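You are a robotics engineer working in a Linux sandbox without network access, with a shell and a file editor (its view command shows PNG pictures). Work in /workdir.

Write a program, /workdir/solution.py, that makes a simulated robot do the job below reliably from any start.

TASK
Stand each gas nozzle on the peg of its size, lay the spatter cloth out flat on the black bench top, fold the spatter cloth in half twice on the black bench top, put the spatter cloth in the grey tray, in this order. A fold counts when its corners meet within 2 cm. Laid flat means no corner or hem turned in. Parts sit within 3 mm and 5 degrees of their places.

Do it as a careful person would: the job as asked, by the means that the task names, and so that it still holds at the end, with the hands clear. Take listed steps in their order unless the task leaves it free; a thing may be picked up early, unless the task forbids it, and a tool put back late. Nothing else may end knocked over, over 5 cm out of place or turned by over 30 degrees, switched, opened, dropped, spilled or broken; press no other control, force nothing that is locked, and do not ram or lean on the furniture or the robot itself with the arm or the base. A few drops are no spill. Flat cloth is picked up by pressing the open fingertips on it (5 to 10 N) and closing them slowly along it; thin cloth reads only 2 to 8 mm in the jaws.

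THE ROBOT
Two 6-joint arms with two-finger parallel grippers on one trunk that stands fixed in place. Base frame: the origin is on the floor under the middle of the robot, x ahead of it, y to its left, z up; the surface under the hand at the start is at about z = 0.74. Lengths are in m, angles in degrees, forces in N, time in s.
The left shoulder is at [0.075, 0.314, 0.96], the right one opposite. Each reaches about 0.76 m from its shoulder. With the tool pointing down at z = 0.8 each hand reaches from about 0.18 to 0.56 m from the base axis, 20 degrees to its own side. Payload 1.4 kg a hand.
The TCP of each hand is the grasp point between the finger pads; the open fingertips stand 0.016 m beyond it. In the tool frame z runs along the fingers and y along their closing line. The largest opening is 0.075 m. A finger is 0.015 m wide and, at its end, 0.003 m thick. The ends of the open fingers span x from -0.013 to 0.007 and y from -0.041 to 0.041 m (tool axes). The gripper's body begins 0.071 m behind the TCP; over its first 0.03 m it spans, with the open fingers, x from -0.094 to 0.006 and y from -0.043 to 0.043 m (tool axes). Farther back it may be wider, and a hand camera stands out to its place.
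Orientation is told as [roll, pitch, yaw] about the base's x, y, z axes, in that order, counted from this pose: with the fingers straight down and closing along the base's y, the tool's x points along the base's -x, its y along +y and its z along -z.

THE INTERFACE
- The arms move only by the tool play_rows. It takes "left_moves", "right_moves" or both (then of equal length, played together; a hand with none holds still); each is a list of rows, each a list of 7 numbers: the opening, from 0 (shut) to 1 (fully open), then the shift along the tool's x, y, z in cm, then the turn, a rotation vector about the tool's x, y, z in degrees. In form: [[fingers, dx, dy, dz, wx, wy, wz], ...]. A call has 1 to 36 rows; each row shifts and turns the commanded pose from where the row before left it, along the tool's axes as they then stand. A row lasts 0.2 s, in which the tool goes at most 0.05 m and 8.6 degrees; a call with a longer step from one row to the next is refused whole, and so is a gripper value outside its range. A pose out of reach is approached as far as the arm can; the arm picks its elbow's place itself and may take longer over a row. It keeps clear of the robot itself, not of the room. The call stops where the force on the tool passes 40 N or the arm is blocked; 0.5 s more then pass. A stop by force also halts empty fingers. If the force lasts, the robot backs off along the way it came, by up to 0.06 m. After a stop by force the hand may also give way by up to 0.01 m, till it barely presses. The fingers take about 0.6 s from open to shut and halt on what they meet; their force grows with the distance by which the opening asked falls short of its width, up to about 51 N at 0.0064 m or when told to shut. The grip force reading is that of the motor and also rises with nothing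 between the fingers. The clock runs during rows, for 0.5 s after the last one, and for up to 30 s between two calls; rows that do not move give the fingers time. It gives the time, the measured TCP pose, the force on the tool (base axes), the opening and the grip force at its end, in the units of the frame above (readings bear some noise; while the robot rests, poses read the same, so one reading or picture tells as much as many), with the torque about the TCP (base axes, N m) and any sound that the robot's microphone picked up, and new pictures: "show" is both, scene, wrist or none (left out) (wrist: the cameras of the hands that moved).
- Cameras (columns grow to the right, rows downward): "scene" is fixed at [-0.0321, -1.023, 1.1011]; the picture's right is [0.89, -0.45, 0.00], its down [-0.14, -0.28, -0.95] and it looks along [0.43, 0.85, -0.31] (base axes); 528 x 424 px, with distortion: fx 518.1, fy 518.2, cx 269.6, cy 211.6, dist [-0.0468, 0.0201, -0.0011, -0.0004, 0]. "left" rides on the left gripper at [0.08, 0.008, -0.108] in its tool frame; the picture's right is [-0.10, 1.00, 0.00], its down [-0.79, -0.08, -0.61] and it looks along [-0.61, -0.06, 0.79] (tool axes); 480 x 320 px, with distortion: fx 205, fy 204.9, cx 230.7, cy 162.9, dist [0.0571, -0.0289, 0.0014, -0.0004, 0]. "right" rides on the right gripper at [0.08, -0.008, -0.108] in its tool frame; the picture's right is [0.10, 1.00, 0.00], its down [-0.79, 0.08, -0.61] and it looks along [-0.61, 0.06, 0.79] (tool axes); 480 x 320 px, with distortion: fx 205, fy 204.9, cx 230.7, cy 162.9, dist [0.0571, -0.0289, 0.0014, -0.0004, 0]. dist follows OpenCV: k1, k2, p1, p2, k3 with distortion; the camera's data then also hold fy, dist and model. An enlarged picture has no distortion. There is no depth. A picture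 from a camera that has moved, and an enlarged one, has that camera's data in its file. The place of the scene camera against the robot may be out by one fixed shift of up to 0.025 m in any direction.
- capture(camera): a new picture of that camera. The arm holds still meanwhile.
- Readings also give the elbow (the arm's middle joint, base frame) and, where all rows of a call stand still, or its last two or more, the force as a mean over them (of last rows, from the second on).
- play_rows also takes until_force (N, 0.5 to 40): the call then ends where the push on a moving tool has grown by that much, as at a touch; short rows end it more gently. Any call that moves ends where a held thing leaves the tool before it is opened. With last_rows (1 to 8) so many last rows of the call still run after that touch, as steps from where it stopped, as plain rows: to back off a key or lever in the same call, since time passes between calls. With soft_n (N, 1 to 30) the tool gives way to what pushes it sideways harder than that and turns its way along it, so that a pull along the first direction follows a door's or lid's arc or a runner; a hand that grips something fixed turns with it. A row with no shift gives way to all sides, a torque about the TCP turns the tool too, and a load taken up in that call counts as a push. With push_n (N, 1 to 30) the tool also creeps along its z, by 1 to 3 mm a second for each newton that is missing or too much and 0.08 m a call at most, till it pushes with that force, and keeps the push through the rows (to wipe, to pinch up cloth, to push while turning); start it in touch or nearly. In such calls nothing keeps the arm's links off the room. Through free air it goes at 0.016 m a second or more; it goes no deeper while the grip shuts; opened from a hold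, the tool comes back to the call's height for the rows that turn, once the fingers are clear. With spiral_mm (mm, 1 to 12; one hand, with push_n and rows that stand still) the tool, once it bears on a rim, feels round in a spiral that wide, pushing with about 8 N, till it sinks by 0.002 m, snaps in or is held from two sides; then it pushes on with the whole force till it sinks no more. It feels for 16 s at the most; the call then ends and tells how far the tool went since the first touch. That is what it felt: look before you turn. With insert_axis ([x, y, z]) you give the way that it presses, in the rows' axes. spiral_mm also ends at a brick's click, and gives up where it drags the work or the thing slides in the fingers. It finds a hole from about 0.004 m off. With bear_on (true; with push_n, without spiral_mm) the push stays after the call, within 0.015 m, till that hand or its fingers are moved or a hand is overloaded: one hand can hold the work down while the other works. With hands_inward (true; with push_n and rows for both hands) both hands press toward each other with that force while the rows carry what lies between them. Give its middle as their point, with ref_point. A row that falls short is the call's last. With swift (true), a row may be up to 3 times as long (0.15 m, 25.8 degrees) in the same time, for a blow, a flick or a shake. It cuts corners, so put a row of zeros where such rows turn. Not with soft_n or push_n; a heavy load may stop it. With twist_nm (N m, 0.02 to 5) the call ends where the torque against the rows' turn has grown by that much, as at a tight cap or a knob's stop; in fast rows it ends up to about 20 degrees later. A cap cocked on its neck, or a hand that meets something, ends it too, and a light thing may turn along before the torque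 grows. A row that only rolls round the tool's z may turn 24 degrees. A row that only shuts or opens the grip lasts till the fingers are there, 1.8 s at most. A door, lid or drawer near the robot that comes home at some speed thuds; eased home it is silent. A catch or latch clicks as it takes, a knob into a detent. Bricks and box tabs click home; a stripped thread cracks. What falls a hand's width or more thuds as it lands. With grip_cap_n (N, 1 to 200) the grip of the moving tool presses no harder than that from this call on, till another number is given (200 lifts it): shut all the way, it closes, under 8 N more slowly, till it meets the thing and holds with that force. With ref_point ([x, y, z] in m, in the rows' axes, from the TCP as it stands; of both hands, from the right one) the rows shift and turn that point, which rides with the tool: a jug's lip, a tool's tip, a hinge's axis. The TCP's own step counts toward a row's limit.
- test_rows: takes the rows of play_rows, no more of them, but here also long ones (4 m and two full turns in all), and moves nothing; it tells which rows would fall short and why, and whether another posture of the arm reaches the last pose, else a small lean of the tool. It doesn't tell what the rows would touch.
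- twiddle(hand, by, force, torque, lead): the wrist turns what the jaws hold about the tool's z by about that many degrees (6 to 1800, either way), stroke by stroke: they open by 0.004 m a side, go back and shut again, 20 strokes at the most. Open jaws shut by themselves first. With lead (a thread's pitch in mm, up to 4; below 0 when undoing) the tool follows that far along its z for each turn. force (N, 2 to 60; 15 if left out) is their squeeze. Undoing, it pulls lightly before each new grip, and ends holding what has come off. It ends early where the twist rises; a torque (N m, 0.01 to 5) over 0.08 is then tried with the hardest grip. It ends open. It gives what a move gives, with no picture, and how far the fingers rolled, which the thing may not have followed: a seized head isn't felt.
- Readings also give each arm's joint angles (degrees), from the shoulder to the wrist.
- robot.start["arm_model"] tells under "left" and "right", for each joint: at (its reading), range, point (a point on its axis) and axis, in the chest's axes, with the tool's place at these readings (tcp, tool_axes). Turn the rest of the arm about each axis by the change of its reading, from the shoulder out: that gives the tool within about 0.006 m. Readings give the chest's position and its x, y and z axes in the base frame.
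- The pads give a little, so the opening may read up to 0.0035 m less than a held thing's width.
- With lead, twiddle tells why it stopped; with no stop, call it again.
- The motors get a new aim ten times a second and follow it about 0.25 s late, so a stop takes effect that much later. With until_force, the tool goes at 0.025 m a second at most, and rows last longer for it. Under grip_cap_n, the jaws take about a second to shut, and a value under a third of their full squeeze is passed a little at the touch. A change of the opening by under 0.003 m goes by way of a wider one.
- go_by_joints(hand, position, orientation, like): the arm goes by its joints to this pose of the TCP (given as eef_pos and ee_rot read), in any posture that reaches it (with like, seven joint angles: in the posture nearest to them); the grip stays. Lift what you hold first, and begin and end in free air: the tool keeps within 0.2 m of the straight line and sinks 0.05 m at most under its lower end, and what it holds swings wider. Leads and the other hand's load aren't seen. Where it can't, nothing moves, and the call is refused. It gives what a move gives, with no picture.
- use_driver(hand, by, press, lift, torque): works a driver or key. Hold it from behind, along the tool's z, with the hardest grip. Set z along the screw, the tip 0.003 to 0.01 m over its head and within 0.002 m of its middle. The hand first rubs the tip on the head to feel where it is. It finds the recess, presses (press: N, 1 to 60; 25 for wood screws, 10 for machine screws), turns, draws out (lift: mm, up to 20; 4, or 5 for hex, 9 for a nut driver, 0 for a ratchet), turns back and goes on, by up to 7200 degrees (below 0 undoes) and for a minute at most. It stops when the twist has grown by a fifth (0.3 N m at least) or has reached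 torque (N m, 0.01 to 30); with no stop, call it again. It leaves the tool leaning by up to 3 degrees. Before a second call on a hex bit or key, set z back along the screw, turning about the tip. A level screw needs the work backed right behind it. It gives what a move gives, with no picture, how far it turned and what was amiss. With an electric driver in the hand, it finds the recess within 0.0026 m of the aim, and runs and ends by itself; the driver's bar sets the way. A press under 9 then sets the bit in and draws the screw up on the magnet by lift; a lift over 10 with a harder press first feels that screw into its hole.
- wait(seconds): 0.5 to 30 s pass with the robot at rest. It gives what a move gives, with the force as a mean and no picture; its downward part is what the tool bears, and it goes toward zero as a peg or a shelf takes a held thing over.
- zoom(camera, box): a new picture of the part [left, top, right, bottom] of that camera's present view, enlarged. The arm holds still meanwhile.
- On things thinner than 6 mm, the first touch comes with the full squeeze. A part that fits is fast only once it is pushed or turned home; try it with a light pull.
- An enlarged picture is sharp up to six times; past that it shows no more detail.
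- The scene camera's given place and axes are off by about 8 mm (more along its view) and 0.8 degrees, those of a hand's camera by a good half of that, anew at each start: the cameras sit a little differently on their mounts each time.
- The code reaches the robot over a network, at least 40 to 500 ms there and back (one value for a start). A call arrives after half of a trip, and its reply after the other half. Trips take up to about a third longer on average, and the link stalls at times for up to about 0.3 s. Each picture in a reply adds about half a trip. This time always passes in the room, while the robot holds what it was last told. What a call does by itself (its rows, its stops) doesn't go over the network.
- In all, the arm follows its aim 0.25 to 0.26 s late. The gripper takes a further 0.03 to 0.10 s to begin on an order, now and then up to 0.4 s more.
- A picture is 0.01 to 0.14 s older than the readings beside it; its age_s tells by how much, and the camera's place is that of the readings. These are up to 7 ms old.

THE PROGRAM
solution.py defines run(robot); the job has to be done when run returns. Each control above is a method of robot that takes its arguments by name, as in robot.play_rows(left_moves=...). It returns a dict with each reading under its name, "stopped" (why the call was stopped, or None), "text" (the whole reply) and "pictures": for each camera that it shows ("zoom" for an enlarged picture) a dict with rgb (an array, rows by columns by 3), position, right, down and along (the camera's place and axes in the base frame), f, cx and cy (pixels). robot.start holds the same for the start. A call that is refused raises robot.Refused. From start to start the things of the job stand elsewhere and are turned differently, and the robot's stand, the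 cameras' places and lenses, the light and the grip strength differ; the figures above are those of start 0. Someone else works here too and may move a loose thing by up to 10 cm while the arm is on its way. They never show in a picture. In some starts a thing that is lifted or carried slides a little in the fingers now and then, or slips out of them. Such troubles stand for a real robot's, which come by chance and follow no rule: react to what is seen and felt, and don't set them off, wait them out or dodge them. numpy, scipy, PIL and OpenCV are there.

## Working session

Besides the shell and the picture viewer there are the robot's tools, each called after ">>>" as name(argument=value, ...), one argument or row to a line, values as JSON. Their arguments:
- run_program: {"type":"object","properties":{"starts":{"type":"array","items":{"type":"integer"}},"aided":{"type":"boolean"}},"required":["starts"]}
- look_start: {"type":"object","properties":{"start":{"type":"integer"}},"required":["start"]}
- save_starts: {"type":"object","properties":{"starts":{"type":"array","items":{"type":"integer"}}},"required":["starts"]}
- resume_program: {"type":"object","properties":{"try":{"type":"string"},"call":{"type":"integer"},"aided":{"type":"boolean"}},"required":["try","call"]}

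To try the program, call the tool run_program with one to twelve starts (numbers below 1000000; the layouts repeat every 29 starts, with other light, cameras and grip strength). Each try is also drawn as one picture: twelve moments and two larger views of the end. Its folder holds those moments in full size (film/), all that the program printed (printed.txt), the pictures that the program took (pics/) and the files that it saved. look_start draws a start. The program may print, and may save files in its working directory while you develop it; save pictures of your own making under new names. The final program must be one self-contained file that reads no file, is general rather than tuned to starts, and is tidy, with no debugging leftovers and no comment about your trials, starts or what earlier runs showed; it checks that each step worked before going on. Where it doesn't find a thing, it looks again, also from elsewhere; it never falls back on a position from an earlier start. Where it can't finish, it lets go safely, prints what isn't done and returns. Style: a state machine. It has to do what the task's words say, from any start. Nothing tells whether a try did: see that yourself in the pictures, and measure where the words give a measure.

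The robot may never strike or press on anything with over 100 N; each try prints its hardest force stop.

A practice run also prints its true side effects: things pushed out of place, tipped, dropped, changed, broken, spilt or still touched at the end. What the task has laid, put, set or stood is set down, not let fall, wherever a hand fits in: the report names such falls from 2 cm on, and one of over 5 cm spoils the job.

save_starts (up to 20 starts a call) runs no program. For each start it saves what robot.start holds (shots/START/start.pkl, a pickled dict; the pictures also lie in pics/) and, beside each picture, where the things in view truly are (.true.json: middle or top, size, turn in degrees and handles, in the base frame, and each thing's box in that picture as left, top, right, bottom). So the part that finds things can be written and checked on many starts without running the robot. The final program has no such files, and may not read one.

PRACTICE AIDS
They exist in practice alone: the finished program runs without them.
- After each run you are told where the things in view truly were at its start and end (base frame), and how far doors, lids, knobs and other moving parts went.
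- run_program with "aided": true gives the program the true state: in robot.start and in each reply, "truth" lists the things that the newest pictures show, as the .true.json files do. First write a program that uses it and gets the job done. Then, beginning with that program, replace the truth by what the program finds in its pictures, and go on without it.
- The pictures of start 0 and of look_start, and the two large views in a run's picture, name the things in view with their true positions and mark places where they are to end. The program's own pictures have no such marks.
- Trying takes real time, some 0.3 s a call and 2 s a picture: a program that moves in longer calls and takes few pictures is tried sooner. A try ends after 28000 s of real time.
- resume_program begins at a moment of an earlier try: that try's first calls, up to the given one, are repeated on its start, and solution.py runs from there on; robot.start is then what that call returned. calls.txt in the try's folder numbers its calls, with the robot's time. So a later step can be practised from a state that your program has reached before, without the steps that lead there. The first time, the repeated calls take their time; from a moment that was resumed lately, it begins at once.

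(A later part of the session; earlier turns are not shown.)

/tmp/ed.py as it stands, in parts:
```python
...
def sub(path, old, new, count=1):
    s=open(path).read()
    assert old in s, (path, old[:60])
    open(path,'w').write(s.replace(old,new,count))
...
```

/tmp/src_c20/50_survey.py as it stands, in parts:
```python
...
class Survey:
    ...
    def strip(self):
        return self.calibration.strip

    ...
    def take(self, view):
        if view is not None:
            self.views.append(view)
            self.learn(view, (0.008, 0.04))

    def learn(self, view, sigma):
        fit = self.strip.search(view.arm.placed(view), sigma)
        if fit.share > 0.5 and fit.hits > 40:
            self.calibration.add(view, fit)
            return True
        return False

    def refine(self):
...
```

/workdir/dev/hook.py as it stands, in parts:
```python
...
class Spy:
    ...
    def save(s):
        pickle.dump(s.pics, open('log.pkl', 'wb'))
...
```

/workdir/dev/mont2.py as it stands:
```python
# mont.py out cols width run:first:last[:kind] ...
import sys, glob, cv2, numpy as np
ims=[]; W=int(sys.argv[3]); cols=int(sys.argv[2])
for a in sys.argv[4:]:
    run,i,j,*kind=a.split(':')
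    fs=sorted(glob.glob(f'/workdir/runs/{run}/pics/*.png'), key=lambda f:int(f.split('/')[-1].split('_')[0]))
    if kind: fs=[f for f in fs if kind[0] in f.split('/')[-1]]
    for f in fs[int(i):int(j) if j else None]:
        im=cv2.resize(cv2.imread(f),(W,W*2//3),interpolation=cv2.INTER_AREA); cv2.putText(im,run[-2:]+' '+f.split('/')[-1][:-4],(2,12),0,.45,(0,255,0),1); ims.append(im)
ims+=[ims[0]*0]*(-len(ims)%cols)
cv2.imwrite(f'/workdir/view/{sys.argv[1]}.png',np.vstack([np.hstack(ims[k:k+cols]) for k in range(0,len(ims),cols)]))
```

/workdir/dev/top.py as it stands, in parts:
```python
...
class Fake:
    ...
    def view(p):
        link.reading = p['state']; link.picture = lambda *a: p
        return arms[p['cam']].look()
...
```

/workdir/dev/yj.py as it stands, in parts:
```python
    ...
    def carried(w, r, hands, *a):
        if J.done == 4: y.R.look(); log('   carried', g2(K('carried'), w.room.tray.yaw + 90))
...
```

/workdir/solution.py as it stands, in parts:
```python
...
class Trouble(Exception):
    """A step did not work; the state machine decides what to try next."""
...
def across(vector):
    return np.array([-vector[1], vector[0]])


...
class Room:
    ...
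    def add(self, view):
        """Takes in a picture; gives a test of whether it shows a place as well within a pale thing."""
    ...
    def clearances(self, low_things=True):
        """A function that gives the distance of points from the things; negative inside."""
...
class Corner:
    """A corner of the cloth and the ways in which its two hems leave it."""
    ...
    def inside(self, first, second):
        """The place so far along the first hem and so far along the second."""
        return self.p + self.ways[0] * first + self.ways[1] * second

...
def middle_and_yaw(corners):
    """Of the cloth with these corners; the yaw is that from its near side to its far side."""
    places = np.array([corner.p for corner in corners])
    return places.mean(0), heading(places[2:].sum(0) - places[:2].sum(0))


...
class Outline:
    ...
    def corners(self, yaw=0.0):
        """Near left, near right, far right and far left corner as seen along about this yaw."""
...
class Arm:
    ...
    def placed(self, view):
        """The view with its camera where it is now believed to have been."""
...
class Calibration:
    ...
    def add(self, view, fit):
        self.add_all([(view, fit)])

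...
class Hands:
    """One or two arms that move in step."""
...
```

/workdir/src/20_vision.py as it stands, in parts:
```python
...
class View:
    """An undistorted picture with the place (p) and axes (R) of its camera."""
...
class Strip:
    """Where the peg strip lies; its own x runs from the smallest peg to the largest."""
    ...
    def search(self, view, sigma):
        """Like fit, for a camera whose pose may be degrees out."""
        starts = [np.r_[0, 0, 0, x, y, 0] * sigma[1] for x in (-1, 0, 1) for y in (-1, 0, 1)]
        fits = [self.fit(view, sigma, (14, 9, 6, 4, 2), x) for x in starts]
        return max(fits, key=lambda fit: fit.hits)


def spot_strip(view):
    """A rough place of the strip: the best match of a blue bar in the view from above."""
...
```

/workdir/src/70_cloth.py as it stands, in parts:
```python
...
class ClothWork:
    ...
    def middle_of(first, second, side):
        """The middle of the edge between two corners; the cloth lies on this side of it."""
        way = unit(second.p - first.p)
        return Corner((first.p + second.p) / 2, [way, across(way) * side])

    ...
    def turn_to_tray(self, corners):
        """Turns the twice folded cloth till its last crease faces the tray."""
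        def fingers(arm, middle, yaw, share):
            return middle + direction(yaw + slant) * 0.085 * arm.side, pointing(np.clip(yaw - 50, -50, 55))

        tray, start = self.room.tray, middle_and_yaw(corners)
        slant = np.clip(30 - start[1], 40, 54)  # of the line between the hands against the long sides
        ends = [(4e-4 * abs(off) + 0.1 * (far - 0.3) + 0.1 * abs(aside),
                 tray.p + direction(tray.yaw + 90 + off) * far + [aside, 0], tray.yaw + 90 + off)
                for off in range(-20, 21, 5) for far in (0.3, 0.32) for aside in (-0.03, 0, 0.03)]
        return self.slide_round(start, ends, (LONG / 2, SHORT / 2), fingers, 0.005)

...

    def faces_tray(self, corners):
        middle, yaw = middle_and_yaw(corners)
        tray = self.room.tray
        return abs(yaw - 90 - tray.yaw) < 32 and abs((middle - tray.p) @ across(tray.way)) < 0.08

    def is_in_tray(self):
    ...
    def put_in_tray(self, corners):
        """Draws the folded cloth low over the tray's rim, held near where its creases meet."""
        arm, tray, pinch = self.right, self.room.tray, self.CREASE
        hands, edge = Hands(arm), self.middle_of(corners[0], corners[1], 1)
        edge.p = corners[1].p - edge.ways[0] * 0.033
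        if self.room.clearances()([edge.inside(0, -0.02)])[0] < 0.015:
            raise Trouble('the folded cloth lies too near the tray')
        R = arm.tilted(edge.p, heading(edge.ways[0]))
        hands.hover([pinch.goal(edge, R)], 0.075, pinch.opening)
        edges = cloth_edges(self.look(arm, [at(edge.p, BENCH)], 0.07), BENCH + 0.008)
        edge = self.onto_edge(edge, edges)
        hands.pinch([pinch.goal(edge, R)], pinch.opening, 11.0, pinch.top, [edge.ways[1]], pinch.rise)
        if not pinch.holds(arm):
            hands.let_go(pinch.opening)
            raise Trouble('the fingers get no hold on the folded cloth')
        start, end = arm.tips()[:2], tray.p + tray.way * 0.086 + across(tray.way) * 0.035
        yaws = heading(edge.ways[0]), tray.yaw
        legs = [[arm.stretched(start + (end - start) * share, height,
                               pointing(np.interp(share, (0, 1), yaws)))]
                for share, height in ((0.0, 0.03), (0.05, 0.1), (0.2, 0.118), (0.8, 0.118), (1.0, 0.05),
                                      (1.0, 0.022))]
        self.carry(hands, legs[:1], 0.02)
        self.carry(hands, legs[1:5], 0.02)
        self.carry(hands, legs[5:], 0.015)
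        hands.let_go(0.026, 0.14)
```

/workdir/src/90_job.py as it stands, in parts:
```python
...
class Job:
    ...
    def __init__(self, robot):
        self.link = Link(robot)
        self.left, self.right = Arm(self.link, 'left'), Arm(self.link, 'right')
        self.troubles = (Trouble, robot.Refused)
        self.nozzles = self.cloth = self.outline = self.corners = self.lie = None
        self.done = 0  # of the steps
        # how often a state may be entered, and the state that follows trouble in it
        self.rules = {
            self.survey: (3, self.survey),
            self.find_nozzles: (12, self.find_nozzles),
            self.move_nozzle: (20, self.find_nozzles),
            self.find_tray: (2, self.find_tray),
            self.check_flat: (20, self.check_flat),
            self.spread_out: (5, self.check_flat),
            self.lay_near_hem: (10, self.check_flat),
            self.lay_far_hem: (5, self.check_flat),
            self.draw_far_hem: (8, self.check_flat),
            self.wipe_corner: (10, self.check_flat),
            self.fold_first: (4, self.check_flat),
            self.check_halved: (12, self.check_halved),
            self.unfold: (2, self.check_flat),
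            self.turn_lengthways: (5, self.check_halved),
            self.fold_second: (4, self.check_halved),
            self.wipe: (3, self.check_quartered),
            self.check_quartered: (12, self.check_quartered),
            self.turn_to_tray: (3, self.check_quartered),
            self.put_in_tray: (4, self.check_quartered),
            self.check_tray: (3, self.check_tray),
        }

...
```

```bash
cd /workdir; python dev/mont2.py a 5 300 098_start74:6:27 2>&1 | tail -2; sed -n 1,60p runs/098_start74/calls.txt | cut -c1-110 | head -34; awk '/^class View/,/^class Grid/' src/20_vision.py | head -60; awk '/^class Calibration/,0' src/30_arm.py | head -80; grep -ln "Survey\|json.load" dev/*.py | head -20; cat runs/098_start74/pics/020_right.json
```

```text
1 0.1 s capture
2 0.3 s capture
3 3.4 s play_rows
4 6.2 s play_rows
5 6.4 s capture
6 8.5 s play_rows
7 8.7 s capture
8 13.6 s play_rows
9 13.8 s capture
10 16.5 s play_rows
11 16.6 s capture
12 18.5 s play_rows
13 18.6 s capture
14 21.6 s play_rows
15 25.1 s play_rows
16 25.3 s capture
17 27.9 s play_rows
18 28.1 s capture
19 30.0 s play_rows
20 30.1 s capture
21 33.2 s play_rows
22 33.3 s capture
23 38.0 s play_rows
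24 40.3 s play_rows
25 40.5 s capture
26 42.6 s play_rows
27 42.8 s capture
28 47.7 s play_rows
29 47.9 s capture
30 50.6 s play_rows
31 50.7 s capture
32 52.6 s play_rows
33 52.8 s capture
34 55.9 s play_rows
class View:
    """An undistorted picture with the place (p) and axes (R) of its camera."""

    def __init__(self, picture, usual_cast=1.0):
        self.f = float(picture['f'])
        self.centre = np.array([picture['cx'], picture['cy']], float)
        self.p = np.array(picture['position'], float)
        axes = np.array([picture['right'], picture['down'], picture['along']]).T
        self.R = Rotation.from_matrix(axes).as_matrix()
        self.rgb = np.ascontiguousarray(picture['rgb'])
        self.size = np.array(self.rgb.shape[1::-1])
        if 'dist' in picture:
            ideal = np.array([[self.f, 0, self.centre[0]], [0, self.f, self.centre[1]], [0, 0, 1]])
            real = ideal.copy()
            real[1, 1] = picture.get('fy', self.f)
            maps = cv2.initUndistortRectifyMap(real, np.array(picture['dist'], float), None, ideal,
                                               tuple(self.size), cv2.CV_32FC1)
            self.rgb = cv2.remap(self.rgb, *maps, cv2.INTER_CUBIC, borderMode=cv2.BORDER_REPLICATE)
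        red, green, blue = cv2.split(cv2.GaussianBlur(self.rgb.astype(np.float32), (0, 0), 0.8))
        warmth = (red - blue) / (red + blue + 20)
        self.light = np.log(red + green + blue + 30)
        grey = (np.abs(warmth) < 0.2) & (self.light < 6.1)
        self.cast = min(np.median(warmth[grey]) if grey.sum() > 2000 else 0.0, usual_cast + 0.02)
        self.warmth = warmth - self.cast
        self.glare = (red > 225) & (blue < red - 28) & (blue > 0.35 * red) & (self.warmth > 0.1)
        self.redness = (red - green) / (red + green + 20)
        self.hidden = np.zeros(self.light.shape, np.uint8)

    def local(self, points):
        return (np.atleast_2d(points) - self.p) @ self.R

    def flatten(self, local):
        return self.f * local[:, :2] / np.maximum(local[:, 2:], 1e-3) + self.centre

    def pixels(self, points):
        return self.flatten(self.local(points))

    def on_plane(self, pixels, z):
        pixels = np.atleast_2d(pixels)
        rays = np.c_[(pixels - self.centre) / self.f, np.ones(len(pixels))] @ self.R.T
        return self.p + rays * (z - self.p[2]) / np.minimum(rays[:, 2:], -1e-3)

    def shows(self, points, margin=2):
        pixels = self.pixels(points)
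        inside = ((pixels >= margin) & (pixels < self.size - 1 - margin)).all(1)
        cells = pixels[inside].round().astype(int)
        inside[inside] = self.hidden[cells[:, 1], cells[:, 0]] == 0
        return inside

    def hide(self, body):
        """Marks what a convex body covers."""
        ahead = body[self.local(body)[:, 2] > 0.005]
        if len(ahead) > 2:
            pixels = np.clip(self.pixels(ahead), -20000, 20000).round().astype(np.int32)
            cv2.fillConvexPoly(self.hidden, cv2.convexHull(pixels), 1)

    def pale(self):
        """How much lighter than the bench top each pixel is, and which ones have no colour."""
        plain = (np.abs(self.warmth) < 0.07) & (self.hidden == 0)
        bench = np.percentile(self.light[plain], 35) if plain.any() else np.inf
class Calibration:
    """Estimates the strip's place and both arms' offsets from all views of the strip."""

    LOOSENESS = np.diag(np.r_[[0.0012] * 3, [0.004] * 3] ** 2)

    def __init__(self, arms, strip):
        self.arms, self.first, self.strip = arms, strip, strip
        self.equations = []

    def add(self, view, fit):
        self.add_all([(view, fit)])

    def add_all(self, sightings):
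        """Takes in fits of the strip to views that their arms have just placed."""
        self.equations += [self.equation(view, fit) for view, fit in sightings]
        sigma = np.r_[Arm.SIGMA, Arm.SIGMA, 0.05, 0.05, 0.2]
        matrix = np.diag(sigma ** -2) + sum(a.T @ w @ a for a, w, _ in self.equations)
        state = np.linalg.solve(matrix, sum(a.T @ w @ b for a, w, b in self.equations))
        for arm, offsets in zip(self.arms, state[:-3].reshape(2, -1)):
            arm.offsets = offsets
        self.strip = Strip(*(self.first.pose + state[-3:]))

    def equation(self, view, fit):
        arm, count = view.arm, len(Arm.SIGMA)
        to_tool = lever(view.tool_p - view.p)
        from_tool = np.linalg.inv(to_tool)
        information = from_tool.T @ fit.information @ from_tool
        information = np.linalg.solve(np.eye(6) + information @ self.LOOSENESS, information)
        sliding = lever(view.tool_p - self.strip.p)[:, [0, 1, 5]]
        row = np.zeros((6, 2 * count + 3))
        row[:, count * self.arms.index(arm):][:, :count] = view.basis
        row[:, -3:] = -sliding
        seen = (to_tool @ fit.x + view.basis @ arm.offsets
                - sliding @ (self.strip.pose - self.first.pose))
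        return row, information, seen
dev/cal4.py
dev/st2.py
dev/summ.py
dev/x2.py
dev/x3.py
dev/xlib.py
dev/ylib.py
{"position": [0.3407, -0.0005, 1.0106], "right": [-0.9668, 0.1975, -0.1621], "down": [-0.0229, 0.5651, 0.8247], "along": [0.2546, 0.8011, -0.5419], "f": 205.0, "cx": 230.7, "cy": 162.9, "fy": 204.9, "dist": [0.0571, -0.0289, 0.0014, -0.0004, 0], "model": "radial", "age_s": 0.025}
```

View /workdir/view/a.png

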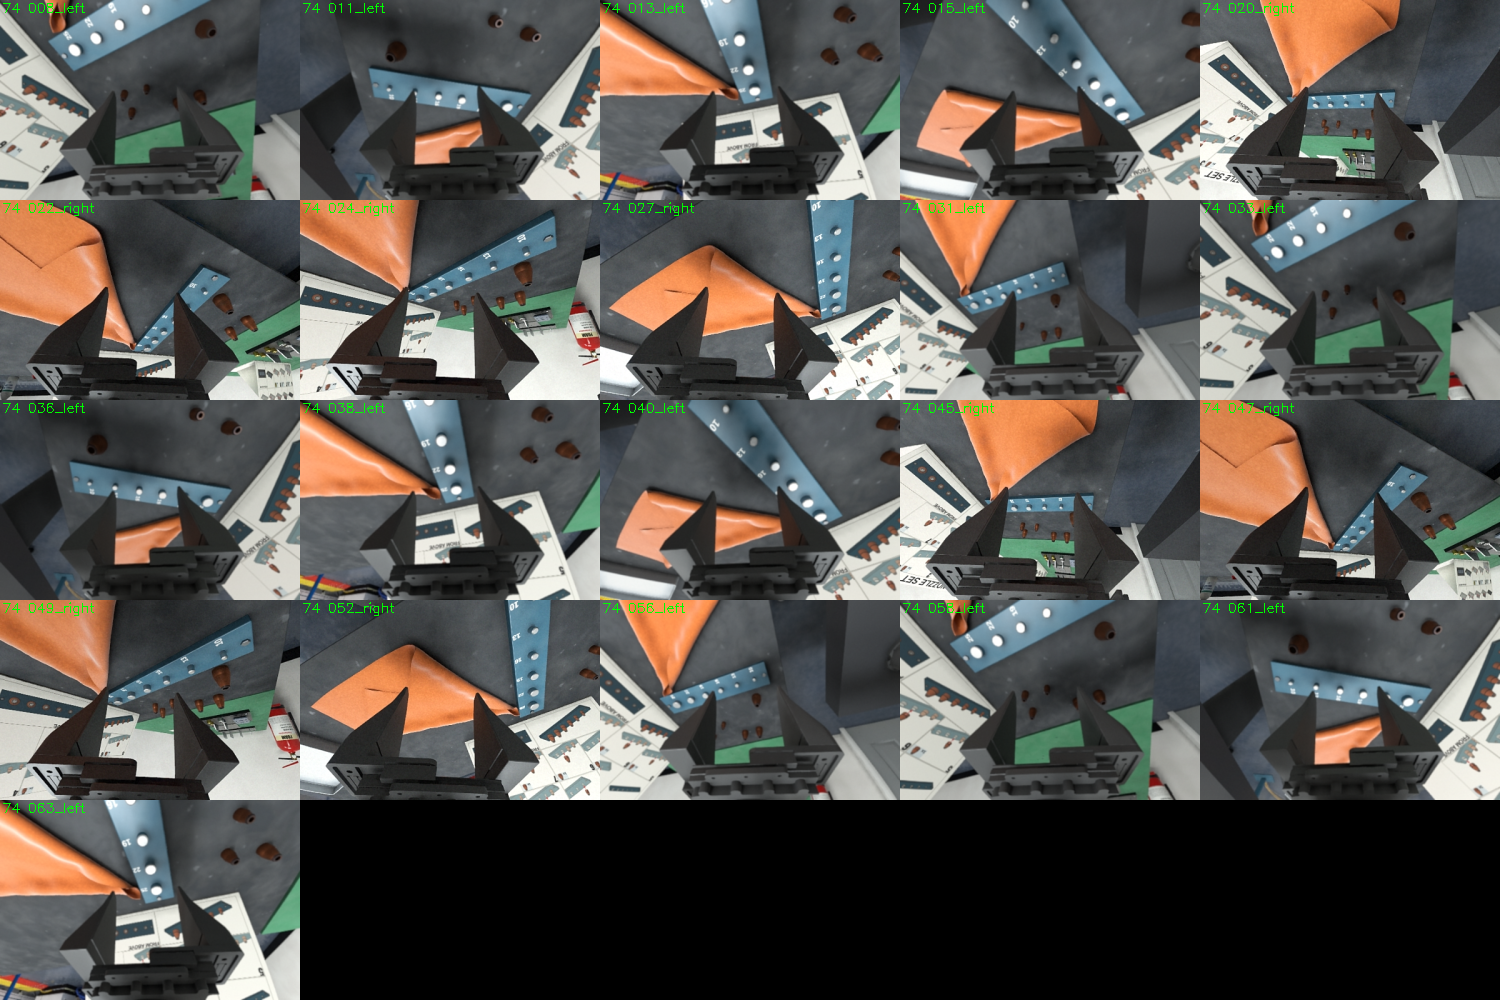

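```bash
cd /workdir; cat > /tmp/f74.py <<'EOF'
import json,glob,sys,numpy as np
from PIL import Image
exec(open('/workdir/solution.py').read())
for f in sorted(glob.glob('runs/098_start74/pics/0[0-2]*.png'))[5:]:
    d=json.load(open(f[:-4]+'.json')); d['rgb']=np.array(Image.open(f).convert('RGB'))
    v=View(d)
    r=spot_strip(v)
    out=[]
    for yaw in (0,np.pi):
        fit=Strip(0.4675,0.31,yaw).search(v,(0.012,0.04)); out.append((round(fit.share,2),int(fit.hits),np.round(np.r_[fit.x[:3]*1000,np.degrees(fit.x[3:])],1).tolist()))
    print(f[-14:],None if r is None else np.round(r.pose,3),out, round(v.cast,3))
EOF
timeout 60 python /tmp/f74.py; awk '/^class Fit/,/^class Strip/' src/20_vision.py | head -75; awk '/def find_fingers/,/def look\(/' src/30_arm.py | head -50
```

```text
s/006_left.png [0.454 0.313 0.   ] [(0.8, 82, [-4.7, -0.9, 5.4, -1.3, -1.7, 0.4]), (0.54, 57, [0.1, -3.1, 6.8, -1.1, -1.1, 0.6])] -0.031
s/008_left.png [0.46  0.314 0.   ] [(0.91, 117, [-6.3, -3.3, 3.4, -0.7, -1.6, 0.3]), (0.52, 59, [2.0, -3.4, 0.8, -0.6, -0.8, 0.2])] -0.034
s/011_left.png [0.464 0.307 0.   ] [(0.7, 102, [-5.9, 3.5, 7.5, 1.0, -0.9, 0.1]), (0.52, 77, [1.7, 7.6, 6.1, 0.2, 0.0, -0.4])] -0.03
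s/013_left.png [0.8   0.633 0.   ] [(0.86, 96, [-12.4, 0.6, -0.8, -0.0, -1.3, 0.2]), (0.59, 54, [1.4, 0.5, -0.4, -0.0, 0.6, 0.2])] -0.031
s/015_left.png [0.467 0.306 0.   ] [(0.78, 135, [-10.4, 2.7, 2.7, 0.0, -1.0, 0.2]), (0.45, 79, [0.3, -3.2, 2.3, 1.6, 0.1, 0.2])] -0.033
/020_right.png [0.451 0.355 0.105] [(0.42, 32, [0.6, 4.4, 3.6, 0.8, 2.1, -1.4]), (0.33, 28, [-0.9, 1.0, -4.3, -0.7, 1.8, -0.9])] -0.032
/022_right.png [0.586 0.358 0.105] [(0.31, 30, [0.8, 2.4, -0.1, -1.0, 2.3, -0.5]), (0.28, 29, [1.3, -0.3, 3.0, -0.5, 2.4, -0.6])] -0.034
/024_right.png [0.466 0.35  0.105] [(0.33, 41, [3.2, 14.0, 9.6, 0.2, 2.6, -0.9]), (0.31, 43, [-1.9, 9.5, 10.7, 0.6, 2.0, -2.1])] -0.03
/027_right.png [0.543 0.361 0.   ] [(0.31, 34, [2.3, 8.8, -4.6, -0.3, 2.1, -0.7]), (0.29, 36, [2.6, 5.4, -1.6, 0.2, 2.4, -1.0])] -0.033
class Fit:
    """Pulls a model onto the edges of a picture.

    parts: (vertices, image, least edge, gap in pixels, top of the usable outline) each;
    placing(x) gives the model's turn and shift in the camera's axes.
    """

    def __init__(self, view, parts, placing, sigma, reaches, x=None):
        sigma = np.array(sigma, float)
        self.x = np.zeros(len(sigma)) if x is None else x
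        self.information = np.zeros((len(sigma),) * 2)
        self.hits, self.share = 0, 0.0
        for reach in reaches:
            R, t = placing(self.x)
            found = [self.edges(view, part, R, t, reach) for part in parts]
            points, normals, edges, real = (np.concatenate(column) for column in zip(*found))
            if real.sum() < 6:
                return

            def misfit(x, use=real):
                R, t = placing(x)
                return ((view.flatten(points[use] @ R.T + t) - edges[use]) * normals[use]).sum(1)

            self.x, self.information = robust_steps(misfit, self.x, sigma, max(0.5, reach / 5))
        errors = np.abs(misfit(self.x, slice(None)))
        close = real & (errors < 0.7 + view.f / 1200)
        self.hits, self.share = int(close.sum()), float(close.mean())

    @staticmethod
    def edges(view, part, R, t, reach):
        vertices, image, least, gap, top = part
        points, normals = outline(view, vertices, R, t, gap)
        local = points @ R.T + t
        keep = view.shows(local @ view.R.T + view.p) & (points[:, 2] <= top)
        if not keep.any():
            return np.zeros((0, 3)), np.zeros((0, 2)), np.zeros((0, 2)), np.zeros(0, bool)
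        edges, real = seek_edges(image, view.flatten(local[keep]), normals[keep], reach, least)
        return points[keep], normals[keep], edges, real


# ---------------------------------------------------------------- the fingers in the picture

def finger_outline(opening):
    """Points on the outline of both fingertips and the way it runs there (tool axes)."""
    corners = np.array([[0.0065, 0.0063, -0.008], [0.0065, 0.0023, 0.014], [0.0065, 0, 0.014],
                        [-0.005, 0, 0.014], [-0.0248, 0, -0.011]]) + [0, opening / 2, 0]
    points, ways = [], []
    for side in (-1, 1):
        chain = corners * [1, side, 1]
        for start, end, count in zip(chain, chain[1:], (10, 3, 5, 8)):
            points += [start + (k + 0.5) / count * (end - start) for k in range(count)]
            ways += [(end - start) * side] * count
    return np.array(points), np.array(ways)


def finger_shift(view, light, R, t, opening):
    """How far the fingers lie from where the camera's nominal mount would put them."""
    points, ways = finger_outline(opening)

    def pixels(points):
        return view.flatten(points @ R.T + t)

    runs = pixels(points + 0.01 * ways) - pixels(points)
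    normals = runs[:, ::-1] * [-1, 1] / np.linalg.norm(runs, axis=1)[:, None]
    down, right = np.gradient(light)
    trials = np.mgrid[-14:15, -14:15, -14:15:2].reshape(3, -1).T / 1000
    cells = pixels((points + trials[:, None]).reshape(-1, 3)).round().astype(int)
    columns, rows = cells.reshape(len(trials), -1, 2).transpose(2, 0, 1)
    rise = right[rows, columns] * normals[:, 0] + down[rows, columns] * normals[:, 1]
    shift = trials[np.clip(rise, -0.05, 0.12).sum(1).argmax()]
    for _ in range(3):
        edges, real = seek_edges(-light, pixels(points + shift), normals, 2, 0.02)

        def misfit(x):
            return ((pixels(points + x) - edges) * normals).sum(1)[real]
    def find_fingers(self, views):
        """Measures how the camera sits on its mount from views with the fingers open."""
        light = np.mean([view.light for view in views], axis=0)
        shift, share = finger_shift(views[0], light, self.mount_R.T, -self.mount_R.T @ self.mount_p,
                                    views[0].opening)
        if share > 0.6:
            self.shift = shift
        return share > 0.6


class Link:
    """The calls to the robot and its latest readings."""

    def __init__(self, robot):
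        self.robot, self.reading = robot, robot.start
        self.model = robot.start['arm_model']

    def picture(self, camera, box=None):
        if box is None:
            return self.robot.capture(camera=camera)['pictures'][camera]
        return self.robot.zoom(camera=camera, box=box)['pictures']['zoom']

    def play(self, moves, **options):
        """Plays the rows of one or both arms; tells why they were stopped, if they were."""
        for first in range(0, len(next(iter(moves.values()))), 36):
            part = {arm: [[float(value) for value in row] for row in rows[first:first + 36]]
                    for arm, rows in moves.items()}
            self.reading = self.robot.play_rows(
                **{f'{arm.name}_moves': rows for arm, rows in part.items()}, **options)
            for arm, rows in part.items():
                arm.grip = rows[-1][0]
            if self.reading['stopped']:
                return self.reading['stopped']
        return None

    def wait(self, seconds):
        self.reading = self.robot.wait(seconds=seconds)


class Calibration:
    """Estimates the strip's place and both arms' offsets from all views of the strip."""

    LOOSENESS = np.diag(np.r_[[0.0012] * 3, [0.004] * 3] ** 2)

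    def __init__(self, arms, strip):
        self.arms, self.first, self.strip = arms, strip, strip
        self.equations = []

    def add(self, view, fit):
        self.add_all([(view, fit)])
```

```bash
cd /workdir; cat > /tmp/f74.py <<'EOF'
import json,glob,sys,time,numpy as np
from PIL import Image
exec(open('/workdir/solution.py').read())
for f in sorted(glob.glob('runs/098_start74/pics/0[2]*right.png')):
    d=json.load(open(f[:-4]+'.json')); d['rgb']=np.array(Image.open(f).convert('RGB'))
    v=View(d); out=[]
    for sig in ((0.008,0.04),(0.012,0.08),(0.012,0.12)):
        fit=Strip(0.4675,0.31,0).search(v,sig); out.append((round(fit.share,2),int(fit.hits),np.round(np.r_[fit.x[:3]*1000,np.degrees(fit.x[3:])],1).tolist()))
    print(f[-14:],out)
EOF
timeout 60 python /tmp/f74.py; grep -n "SIGMA" -A2 src/30_arm.py | head -20
```

```text
/020_right.png [(0.41, 31, [0.7, 2.5, 2.0, 1.1, 2.1, -1.5]), (0.75, 68, [-3.2, -1.3, 1.2, -5.1, 2.2, -1.8]), (0.74, 67, [-2.9, -1.1, 2.0, -5.2, 2.3, -1.8])]
/022_right.png [(0.29, 28, [1.5, 1.4, -0.8, -0.6, 2.3, -0.3]), (0.85, 82, [3.8, -4.8, 1.9, -5.4, 2.7, -1.2]), (0.85, 82, [3.7, -4.0, 3.4, -5.7, 2.7, -1.3])]
/024_right.png [(0.33, 40, [3.6, 10.3, 5.2, 1.3, 2.5, -0.9]), (0.89, 119, [-0.4, -5.0, -2.9, -5.0, 3.1, -0.8]), (0.91, 121, [-0.2, -4.7, -2.2, -5.1, 3.1, -0.8])]
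/027_right.png [(0.32, 35, [3.2, 5.4, -3.6, 0.1, 2.3, -0.6]), (0.96, 111, [8.1, -0.0, -4.7, -4.2, 3.3, -1.1]), (0.95, 110, [8.3, 0.2, -3.8, -4.3, 3.4, -1.0])]
86:    SIGMA = np.r_[[0.02] * 6, [0.004] * 3, [0.025] * 3, [0.001] * 3, [0.012] * 3]
87-    STIFFNESS = np.array([80.0, 80.0, 80.0, 10.0, 10.0, 10.0])  # of the joints, N m per radian
88-
--
95:        self.offsets = np.zeros(len(self.SIGMA))  # of the joints, in base axes, in tool axes
96-        self.shift = np.zeros(3)  # of the fingers against the camera
97-        self.roll = 0.0  # at which both fingertips last bore alike
--
381:        sigma = np.r_[Arm.SIGMA, Arm.SIGMA, 0.05, 0.05, 0.2]
382-        matrix = np.diag(sigma ** -2) + sum(a.T @ w @ a for a, w, _ in self.equations)
383-        state = np.linalg.solve(matrix, sum(a.T @ w @ b for a, w, b in self.equations))
--
389:        arm, count = view.arm, len(Arm.SIGMA)
390-        to_tool = lever(view.tool_p - view.p)
391-        from_tool = np.linalg.inv(to_tool)
```

```bash
cd /workdir; cp solution.py /tmp/sol_B.py; cat > /tmp/e23.py <<'EOF'
exec(open('/tmp/ed.py').read())
S='src/50_survey.py'
sub(S,"""            self.learn(view, (0.008, 0.04))

    def learn(self, view, sigma):
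        fit = self.strip.search(view.arm.placed(view), sigma)
        if fit.share > 0.5 and fit.hits > 40:
            self.calibration.add(view, fit)
            return True
        return False
""","""            self.learn(view)

    def learn(self, view):
        \"\"\"Seeks the strip near where it is expected, else more widely.\"\"\"
        for sigma in ((0.008, 0.04), (0.012, 0.08), (0.012, 0.12)):
            fit = self.strip.search(view.arm.placed(view), sigma)
            if fit.share > 0.5 and fit.hits > 40:
                self.calibration.add(view, fit)
                return
""")
C='src/70_cloth.py'
sub(C,"for far in (0.3, 0.32) for aside","for far in (0.31, 0.33) for aside")
sub(C,"""    def faces_tray(self, corners):
        middle, yaw = middle_and_yaw(corners)
        tray = self.room.tray
        return abs(yaw - 90 - tray.yaw) < 32 and abs((middle - tray.p) @ across(tray.way)) < 0.08
""","""    def handle(self, corners):
        \"\"\"The place on the last crease, near where the creases meet, by which the folded cloth is carried.\"\"\"
        crease = self.middle_of(corners[0], corners[1], 1)
        return Corner(corners[1].p - crease.ways[0] * 0.033, crease.ways)

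    def faces_tray(self, corners):
        \"\"\"Whether the last crease faces the tray, with room for a finger between them.\"\"\"
        middle, yaw = middle_and_yaw(corners)
        tray, room = self.room.tray, self.room.clearances()([self.handle(corners).inside(0, -0.02)])[0]
        return (abs(yaw - 90 - tray.yaw) < 32 and abs((middle - tray.p) @ across(tray.way)) < 0.08
                and room > 0.015)
""")
sub(C,"""        hands, edge = Hands(arm), self.middle_of(corners[0], corners[1], 1)
        edge.p = corners[1].p - edge.ways[0] * 0.033
        if self.room.clearances()([edge.inside(0, -0.02)])[0] < 0.015:
            raise Trouble('the folded cloth lies too near the tray')
""","""        hands, edge = Hands(arm), self.handle(corners)
""")
sub(C,'''"""Draws the folded cloth low over the tray's rim, held near where its creases meet."""''','''"""Draws the folded cloth low over the tray's rim and lays it down inside."""''')
sub('src/90_job.py',"self.turn_to_tray: (3,","self.turn_to_tray: (5,")
EOF
python /tmp/e23.py; grep -n "learn(" src/*.py; cat src/[1-9]*.py > solution.py; python dev/lint.py solution.py; awk 'length>110' solution.py; python -c "exec(open('/workdir/solution.py').read()); print('ok')"
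```

```text
src/50_survey.py:54:            self.learn(view)
src/50_survey.py:56:    def learn(self, view):
attr __name__ 2635
ok
```

>>> run_program(
  starts=[74,80,82,83],
)

```text
start 74: the program ran to its end; ended at 1344 s after 880 calls; force stops 0; side effects: none; picture: runs/099_start74/film.png
truly, at the start (base frame, m): ten millimetre gas nozzle middle [0.509, 0.462, 0.756], turned 104.0 degrees; thirteen millimetre gas nozzle middle [0.572, 0.454, 0.758], turned 134.0 degrees; sixteen millimetre gas nozzle middle [0.584, 0.519, 0.759], turned -167.0 degrees; nineteen millimetre gas nozzle middle [0.449, 0.542, 0.761], turned -46.0 degrees; twenty-two millimetre gas nozzle middle [0.389, 0.542, 0.762], turned -120.0 degrees; twenty-five millimetre gas nozzle middle [0.351, 0.387, 0.763], turned 68.0 degrees; spatter cloth middle [0.45, 0.046, 0.745], its own corners [[0.417, 0.014, 0.744], [0.323, -0.178, 0.741], [0.342, -0.046, 0.742], [0.614, 0.269, 0.765]], 51% lying open; black bench top top [0.6, 0.02, 0.74], turned -90.0 degrees; grey tray top [0.45, -0.38, 0.744], turned -72.0 degrees; wide bush middle [0.445, 0.84, 0.757], turned -90.0 degrees; corner boss middle [0.5, 0.84, 0.757], turned -90.0 degrees; wide bush middle [0.445, 0.89, 0.757], turned -90.0 degrees; slotted top plate middle [0.37, 0.935, 0.766], turned -90.0 degrees; grey tray middle [0.45, -0.38, 0.757], turned -72.0 degrees; corner boss middle [0.5, 0.89, 0.757], turned -90.0 degrees; corner boss middle [0.55, 0.84, 0.757], turned -90.0 degrees
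truly, at the end (base frame, m): ten millimetre gas nozzle middle [0.335, 0.31, 0.77], turned 76.0 degrees; thirteen millimetre gas nozzle middle [0.388, 0.31, 0.772], turned 131.0 degrees; sixteen millimetre gas nozzle middle [0.441, 0.31, 0.773], turned -166.0 degrees; nineteen millimetre gas nozzle middle [0.494, 0.31, 0.775], turned -45.0 degrees; twenty-two millimetre gas nozzle middle [0.547, 0.31, 0.776], turned -115.0 degrees; twenty-five millimetre gas nozzle middle [0.6, 0.31, 0.777], turned 81.0 degrees; spatter cloth middle [0.45, -0.394, 0.751], its own corners [[0.389, -0.28, 0.756], [0.375, -0.299, 0.745], [0.371, -0.285, 0.745], [0.385, -0.267, 0.747]], 26% lying open; black bench top top [0.6, 0.02, 0.74], turned -90.0 degrees; grey tray top [0.451, -0.382, 0.744], turned -72.0 degrees; grey tray middle [0.451, -0.382, 0.757], turned -72.0 degrees
0 s: survey
38 s: find_nozzles
39 s: move_nozzle
85 s: move_nozzle
126 s: move_nozzle
178 s: move_nozzle
217 s: move_nozzle
262 s: move_nozzle
302 s: find_nozzles
302 s: find_tray
313 s: check_flat
317 s: spread_out
392 s: check_flat
399 s: wipe_corner
426 s: check_flat
435 s: lay_near_hem
479 s: check_flat
484 s: lay_far_hem
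522 s: check_flat
528 s: lay_near_hem
603 s: check_flat
611 s: fold_first
  the cloth is not held at its middle
645 s: check_flat
658 s: lay_near_hem
730 s: check_flat
734 s: draw_far_hem
750 s: check_flat
755 s: lay_near_hem
822 s: check_flat
826 s: wipe_corner
851 s: check_flat
858 s: lay_far_hem
905 s: check_flat
914 s: lay_near_hem
955 s: check_flat
960 s: lay_far_hem
1008 s: check_flat
1015 s: lay_near_hem
1051 s: check_flat
1059 s: draw_far_hem
1075 s: check_flat
1083 s: fold_first
1125 s: check_halved
1133 s: turn_lengthways
1157 s: check_halved
1165 s: fold_second
1202 s: wipe
1265 s: check_quartered
1277 s: turn_to_tray
1298 s: check_quartered
1307 s: put_in_tray
1340 s: check_tray

start 80: the program ran to its end; ended at 921 s after 640 calls; force stops 0; side effects: none; picture: runs/099_start80/film.png
truly, at the start (base frame, m): ten millimetre gas nozzle middle [0.364, 0.447, 0.756], turned -70.0 degrees; thirteen millimetre gas nozzle middle [0.334, 0.523, 0.758], turned -20.0 degrees; sixteen millimetre gas nozzle middle [0.26, 0.543, 0.759], turned -109.0 degrees; nineteen millimetre gas nozzle middle [0.553, 0.397, 0.761], turned -17.0 degrees; twenty-two millimetre gas nozzle middle [0.474, 0.46, 0.762], turned -128.0 degrees; twenty-five millimetre gas nozzle middle [0.29, 0.457, 0.763], turned 60.0 degrees; spatter cloth middle [0.406, 0.011, 0.745], its own corners [[0.368, -0.015, 0.744], [0.247, -0.192, 0.741], [0.286, -0.064, 0.742], [0.601, 0.207, 0.765]], 52% lying open; black bench top top [0.5, 0.02, 0.74], turned -90.0 degrees; grey tray top [0.382, -0.388, 0.744], turned -92.0 degrees; wide bush middle [0.345, 0.84, 0.757], turned -90.0 degrees; corner boss middle [0.4, 0.84, 0.757], turned -90.0 degrees
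truly, at the end (base frame, m): ten millimetre gas nozzle middle [0.235, 0.31, 0.77], turned -75.0 degrees; thirteen millimetre gas nozzle middle [0.288, 0.31, 0.772], turned -37.0 degrees; sixteen millimetre gas nozzle middle [0.341, 0.31, 0.773], turned -108.0 degrees; nineteen millimetre gas nozzle middle [0.395, 0.309, 0.775], turned -14.0 degrees; twenty-two millimetre gas nozzle middle [0.447, 0.31, 0.776], turned -127.0 degrees; twenty-five millimetre gas nozzle middle [0.5, 0.31, 0.777], turned 71.0 degrees; spatter cloth middle [0.385, -0.396, 0.751], its own corners [[0.346, -0.274, 0.75], [0.353, -0.272, 0.745], [0.354, -0.26, 0.749], [0.349, -0.264, 0.75]], 26% lying open; black bench top top [0.5, 0.02, 0.74], turned -90.0 degrees; grey tray top [0.382, -0.388, 0.744], turned -92.0 degrees; grey tray middle [0.382, -0.388, 0.757], turned -92.0 degrees; wide bush middle [0.345, 0.84, 0.757], turned -90.0 degrees; corner boss middle [0.4, 0.84, 0.757], turned -90.0 degrees
0 s: survey
39 s: find_nozzles
41 s: move_nozzle
  the 25 mm nozzle is not as it was seen before
45 s: find_nozzles
47 s: move_nozzle
85 s: move_nozzle
137 s: move_nozzle
174 s: move_nozzle
212 s: move_nozzle
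250 s: move_nozzle
308 s: find_nozzles
308 s: find_tray
319 s: check_flat
323 s: spread_out
385 s: check_flat
397 s: wipe_corner
420 s: check_flat
430 s: lay_near_hem
485 s: check_flat
490 s: lay_near_hem
545 s: check_flat
550 s: lay_far_hem
594 s: check_flat
604 s: lay_near_hem
646 s: check_flat
651 s: fold_first
699 s: check_halved
707 s: turn_lengthways
731 s: check_halved
738 s: fold_second
776 s: wipe
840 s: check_quartered
852 s: turn_to_tray
873 s: check_quartered
883 s: put_in_tray
918 s: check_tray

start 82: the program ran to its end; ended at 1525 s after 1188 calls; force stops 0; side effects: none; picture: runs/099_start82/film.png
truly, at the start (base frame, m): ten millimetre gas nozzle middle [0.445, 0.476, 0.756], turned -54.0 degrees; thirteen millimetre gas nozzle middle [0.465, 0.385, 0.758], turned 42.0 degrees; sixteen millimetre gas nozzle middle [0.304, 0.328, 0.759], turned -142.0 degrees; nineteen millimetre gas nozzle middle [0.616, 0.382, 0.761], turned 107.0 degrees; twenty-two millimetre gas nozzle middle [0.546, 0.419, 0.762], turned 110.0 degrees; twenty-five millimetre gas nozzle middle [0.381, 0.366, 0.763], turned -153.0 degrees; spatter cloth middle [0.501, -0.042, 0.745], its own corners [[0.464, -0.07, 0.744], [0.352, -0.252, 0.741], [0.384, -0.123, 0.742], [0.686, 0.163, 0.765]], 52% lying open; black bench top top [0.6, -0.03, 0.74], turned -90.0 degrees; grey tray top [0.484, -0.429, 0.744], turned -70.0 degrees; wide bush middle [0.445, 0.79, 0.757], turned -90.0 degrees; grey tray middle [0.484, -0.429, 0.757], turned -70.0 degrees
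truly, at the end (base frame, m): thirteen millimetre gas nozzle middle [0.389, 0.26, 0.772], turned 28.0 degrees; sixteen millimetre gas nozzle middle [0.442, 0.26, 0.773], turned -143.0 degrees; nineteen millimetre gas nozzle middle [0.494, 0.26, 0.775], turned 105.0 degrees; twenty-two millimetre gas nozzle middle [0.547, 0.26, 0.776], turned 149.0 degrees; twenty-five millimetre gas nozzle middle [0.599, 0.26, 0.777], turned -149.0 degrees; spatter cloth middle [0.501, -0.437, 0.749], its own corners [[0.447, -0.339, 0.76], [0.413, -0.334, 0.745], [0.421, -0.314, 0.749], [0.439, -0.32, 0.75]], 28% lying open; black bench top top [0.6, -0.03, 0.74], turned -90.0 degrees; grey tray top [0.484, -0.429, 0.744], turned -70.0 degrees; grey tray middle [0.484, -0.429, 0.757], turned -70.0 degrees
0 s: survey
37 s: find_nozzles
39 s: move_nozzle
78 s: move_nozzle
  the 22 mm nozzle is not as it was seen before
80 s: find_nozzles
83 s: move_nozzle
117 s: move_nozzle
173 s: move_nozzle
  the nozzle has slipped out
190 s: find_nozzles
193 s: move_nozzle
246 s: move_nozzle
  the 13 mm nozzle does not go on its peg
449 s: find_nozzles
452 s: move_nozzle
490 s: move_nozzle
  the nozzle has slipped out
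502 s: find_nozzles
504 s: move_nozzle
530 s: move_nozzle
577 s: find_nozzles
577 s: find_tray
588 s: check_flat
592 s: spread_out
674 s: check_flat
681 s: lay_near_hem
719 s: check_flat
724 s: fold_first
  the cloth is not held at its middle
755 s: check_flat
766 s: lay_near_hem
839 s: check_flat
843 s: wipe_corner
866 s: check_flat
873 s: wipe_corner
899 s: check_flat
905 s: wipe_corner
932 s: check_flat
939 s: lay_near_hem
989 s: check_flat
993 s: lay_far_hem
1037 s: check_flat
1046 s: lay_near_hem
1092 s: check_flat
1096 s: fold_first
  the cloth is not held at its middle
1133 s: check_flat
1144 s: lay_near_hem
1194 s: check_flat
1200 s: lay_near_hem
1261 s: check_flat
1266 s: fold_first
1305 s: check_halved
1313 s: turn_lengthways
1337 s: check_halved
1346 s: fold_second
1387 s: wipe
1446 s: check_quartered
1458 s: turn_to_tray
1477 s: check_quartered
1487 s: put_in_tray
1522 s: check_tray
Not done: put the cloth in the tray

start 83: the program ran to its end; ended at 1029 s after 658 calls; force stops 0; side effects: none; picture: runs/099_start83/film.png
truly, at the start (base frame, m): ten millimetre gas nozzle middle [0.417, 0.305, 0.756], turned -178.0 degrees; thirteen millimetre gas nozzle middle [0.551, 0.41, 0.758], turned -120.0 degrees; sixteen millimetre gas nozzle middle [0.506, 0.298, 0.759], turned -151.0 degrees; nineteen millimetre gas nozzle middle [0.256, 0.343, 0.761], turned -2.0 degrees; twenty-two millimetre gas nozzle middle [0.406, 0.379, 0.762], turned -22.0 degrees; twenty-five millimetre gas nozzle middle [0.605, 0.328, 0.763], turned -163.0 degrees; spatter cloth middle [0.398, -0.067, 0.745], its own corners [[0.356, -0.086, 0.744], [0.208, -0.241, 0.741], [0.267, -0.121, 0.742], [0.622, 0.095, 0.765]], 52% lying open; black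 bench top top [0.55, -0.08, 0.74], turned -90.0 degrees; grey tray top [0.392, -0.486, 0.744], turned -76.0 degrees; wide bush middle [0.395, 0.74, 0.757], turned -90.0 degrees; corner boss middle [0.45, 0.74, 0.757], turned -90.0 degrees; wide bush middle [0.395, 0.79, 0.757], turned -90.0 degrees; slotted top plate middle [0.32, 0.835, 0.766], turned -90.0 degrees; corner boss middle [0.5, 0.74, 0.757], turned -90.0 degrees; corner boss middle [0.45, 0.79, 0.757], turned -90.0 degrees; grey tray middle [0.392, -0.486, 0.757], turned -76.0 degrees
truly, at the end (base frame, m): ten millimetre gas nozzle middle [0.285, 0.209, 0.77], turned -177.0 degrees; thirteen millimetre gas nozzle middle [0.338, 0.21, 0.772], turned -118.0 degrees; sixteen millimetre gas nozzle middle [0.391, 0.21, 0.773], turned -130.0 degrees; nineteen millimetre gas nozzle middle [0.444, 0.21, 0.775], turned 44.0 degrees; twenty-two millimetre gas nozzle middle [0.497, 0.21, 0.776], turned -24.0 degrees; twenty-five millimetre gas nozzle middle [0.55, 0.21, 0.777], turned -165.0 degrees; spatter cloth middle [0.395, -0.502, 0.75], its own corners [[0.335, -0.398, 0.75], [0.321, -0.392, 0.745], [0.32, -0.379, 0.749], [0.326, -0.389, 0.75]], 27% lying open; black bench top top [0.55, -0.08, 0.74], turned -90.0 degrees; grey tray top [0.392, -0.486, 0.744], turned -76.0 degrees; grey tray middle [0.392, -0.486, 0.757], turned -76.0 degrees; corner boss middle [0.45, 0.74, 0.757], turned -90.0 degrees; slotted top plate middle [0.32, 0.835, 0.766], turned -90.0 degrees; corner boss middle [0.5, 0.74, 0.757], turned -90.0 degrees; corner boss middle [0.45, 0.79, 0.757], turned -90.0 degrees
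0 s: survey
46 s: find_nozzles
47 s: move_nozzle
  the 25 mm nozzle is not as it was seen before
64 s: find_nozzles
84 s: move_nozzle
  the 25 mm nozzle is not as it was seen before
99 s: find_nozzles
119 s: move_nozzle
  the 25 mm nozzle is not as it was seen before
132 s: find_nozzles
151 s: move_nozzle
  the 25 mm nozzle is not as it was seen before
162 s: find_nozzles
183 s: move_nozzle
240 s: move_nozzle
297 s: move_nozzle
347 s: move_nozzle
426 s: move_nozzle
490 s: move_nozzle
542 s: find_nozzles
542 s: find_tray
555 s: check_flat
560 s: spread_out
637 s: check_flat
654 s: lay_near_hem
713 s: check_flat
718 s: fold_first
763 s: check_halved
772 s: turn_lengthways
802 s: check_halved
811 s: fold_second
859 s: wipe
936 s: check_quartered
950 s: turn_to_tray
974 s: check_quartered
985 s: put_in_tray
1024 s: check_tray
```

```bash
cd /workdir; cat src/[1-9]*.py | cmp - solution.py && echo same; python - <<'EOF'
import numpy as np, itertools
C={70:[[0.44,-0.384,0.755],[0.446,-0.37,0.753],[0.439,-0.37,0.764],[0.441,-0.374,0.762]],
71:[[0.43,-0.139,0.756],[0.42,-0.139,0.746],[0.424,-0.133,0.759],[0.429,-0.141,0.755]],
75:[[0.373,-0.349,0.753],[0.376,-0.339,0.746],[0.378,-0.333,0.761],[0.379,-0.339,0.758]],
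76:[[0.455,-0.34,0.76],[0.431,-0.349,0.745],[0.45,-0.328,0.748],[0.441,-0.339,0.75]],
77:[[0.367,-0.289,0.751],[0.357,-0.299,0.745],[0.355,-0.29,0.747],[0.36,-0.288,0.748]],
79:[[0.523,-0.2,0.759],[0.505,-0.197,0.745],[0.506,-0.186,0.748],[0.519,-0.189,0.748]],
81:[[0.444,-0.192,0.753],[0.447,-0.201,0.745],[0.445,-0.19,0.747],[0.446,-0.191,0.749]],
74:[[0.389,-0.28,0.756],[0.375,-0.299,0.745],[0.371,-0.285,0.745],[0.385,-0.267,0.747]],
80:[[0.346,-0.274,0.75],[0.353,-0.272,0.745],[0.354,-0.26,0.749],[0.349,-0.264,0.75]],
82:[[0.447,-0.339,0.76],[0.413,-0.334,0.745],[0.421,-0.314,0.749],[0.439,-0.32,0.75]],
83:[[0.335,-0.398,0.75],[0.321,-0.392,0.745],[0.32,-0.379,0.749],[0.326,-0.389,0.75]]}
for k,c in C.items(): print(k, round(1000*max(np.linalg.norm(np.subtract(a,b)) for a,b in itertools.combinations(c,2))))
EOF
python - <<'EOF'
from PIL import Image
ims=[Image.open(f'/workdir/runs/{r}/film.png').crop((0,600,640,1000)) for r in ('098_start75','098_start77','099_start82','099_start80')]
o=Image.new('RGB',(1280,800))
for k,i in enumerate(ims): o.paste(i,(640*(k%2),400*(k//2)))
o.save('/workdir/view/end4.png')
EOF
```

```text
same
70 17
71 15
75 19
76 30
77 15
79 25
81 12
74 34
80 16
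82 38
83 24
```

View /workdir/view/end4.png

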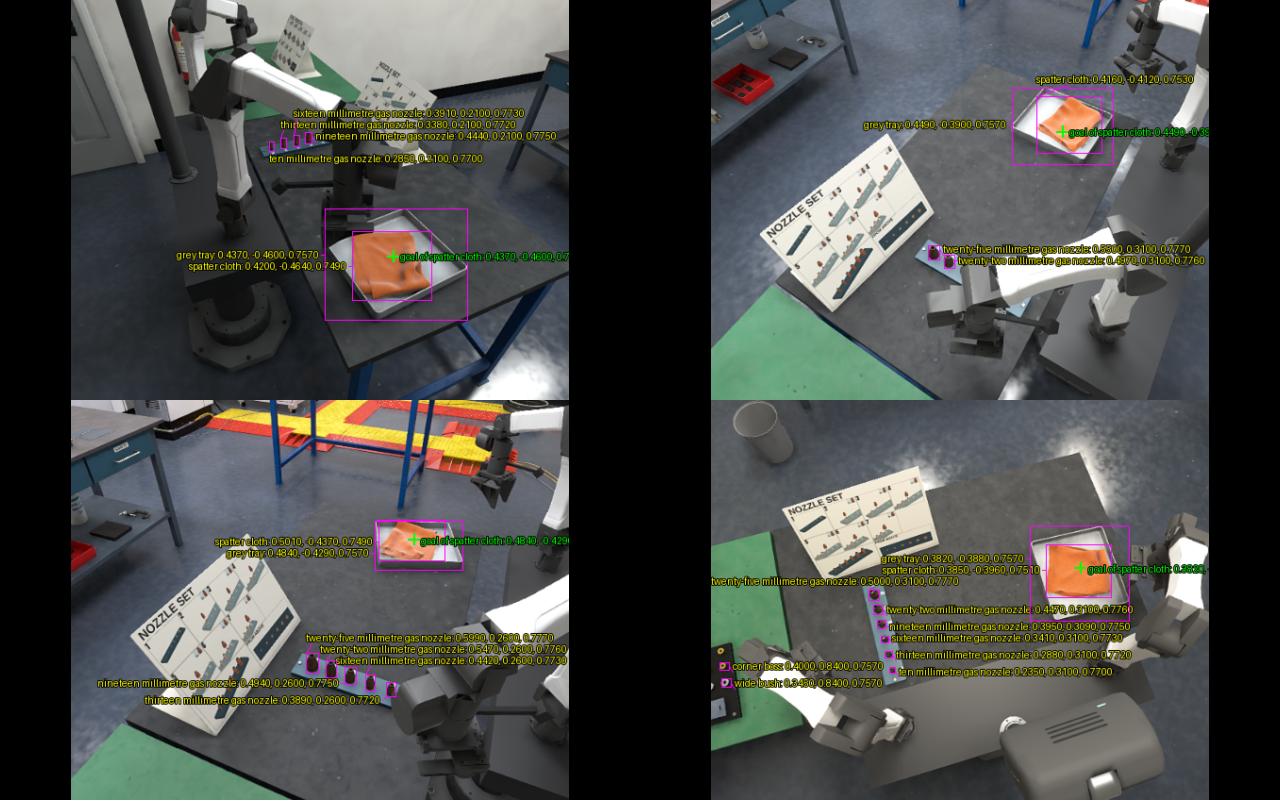

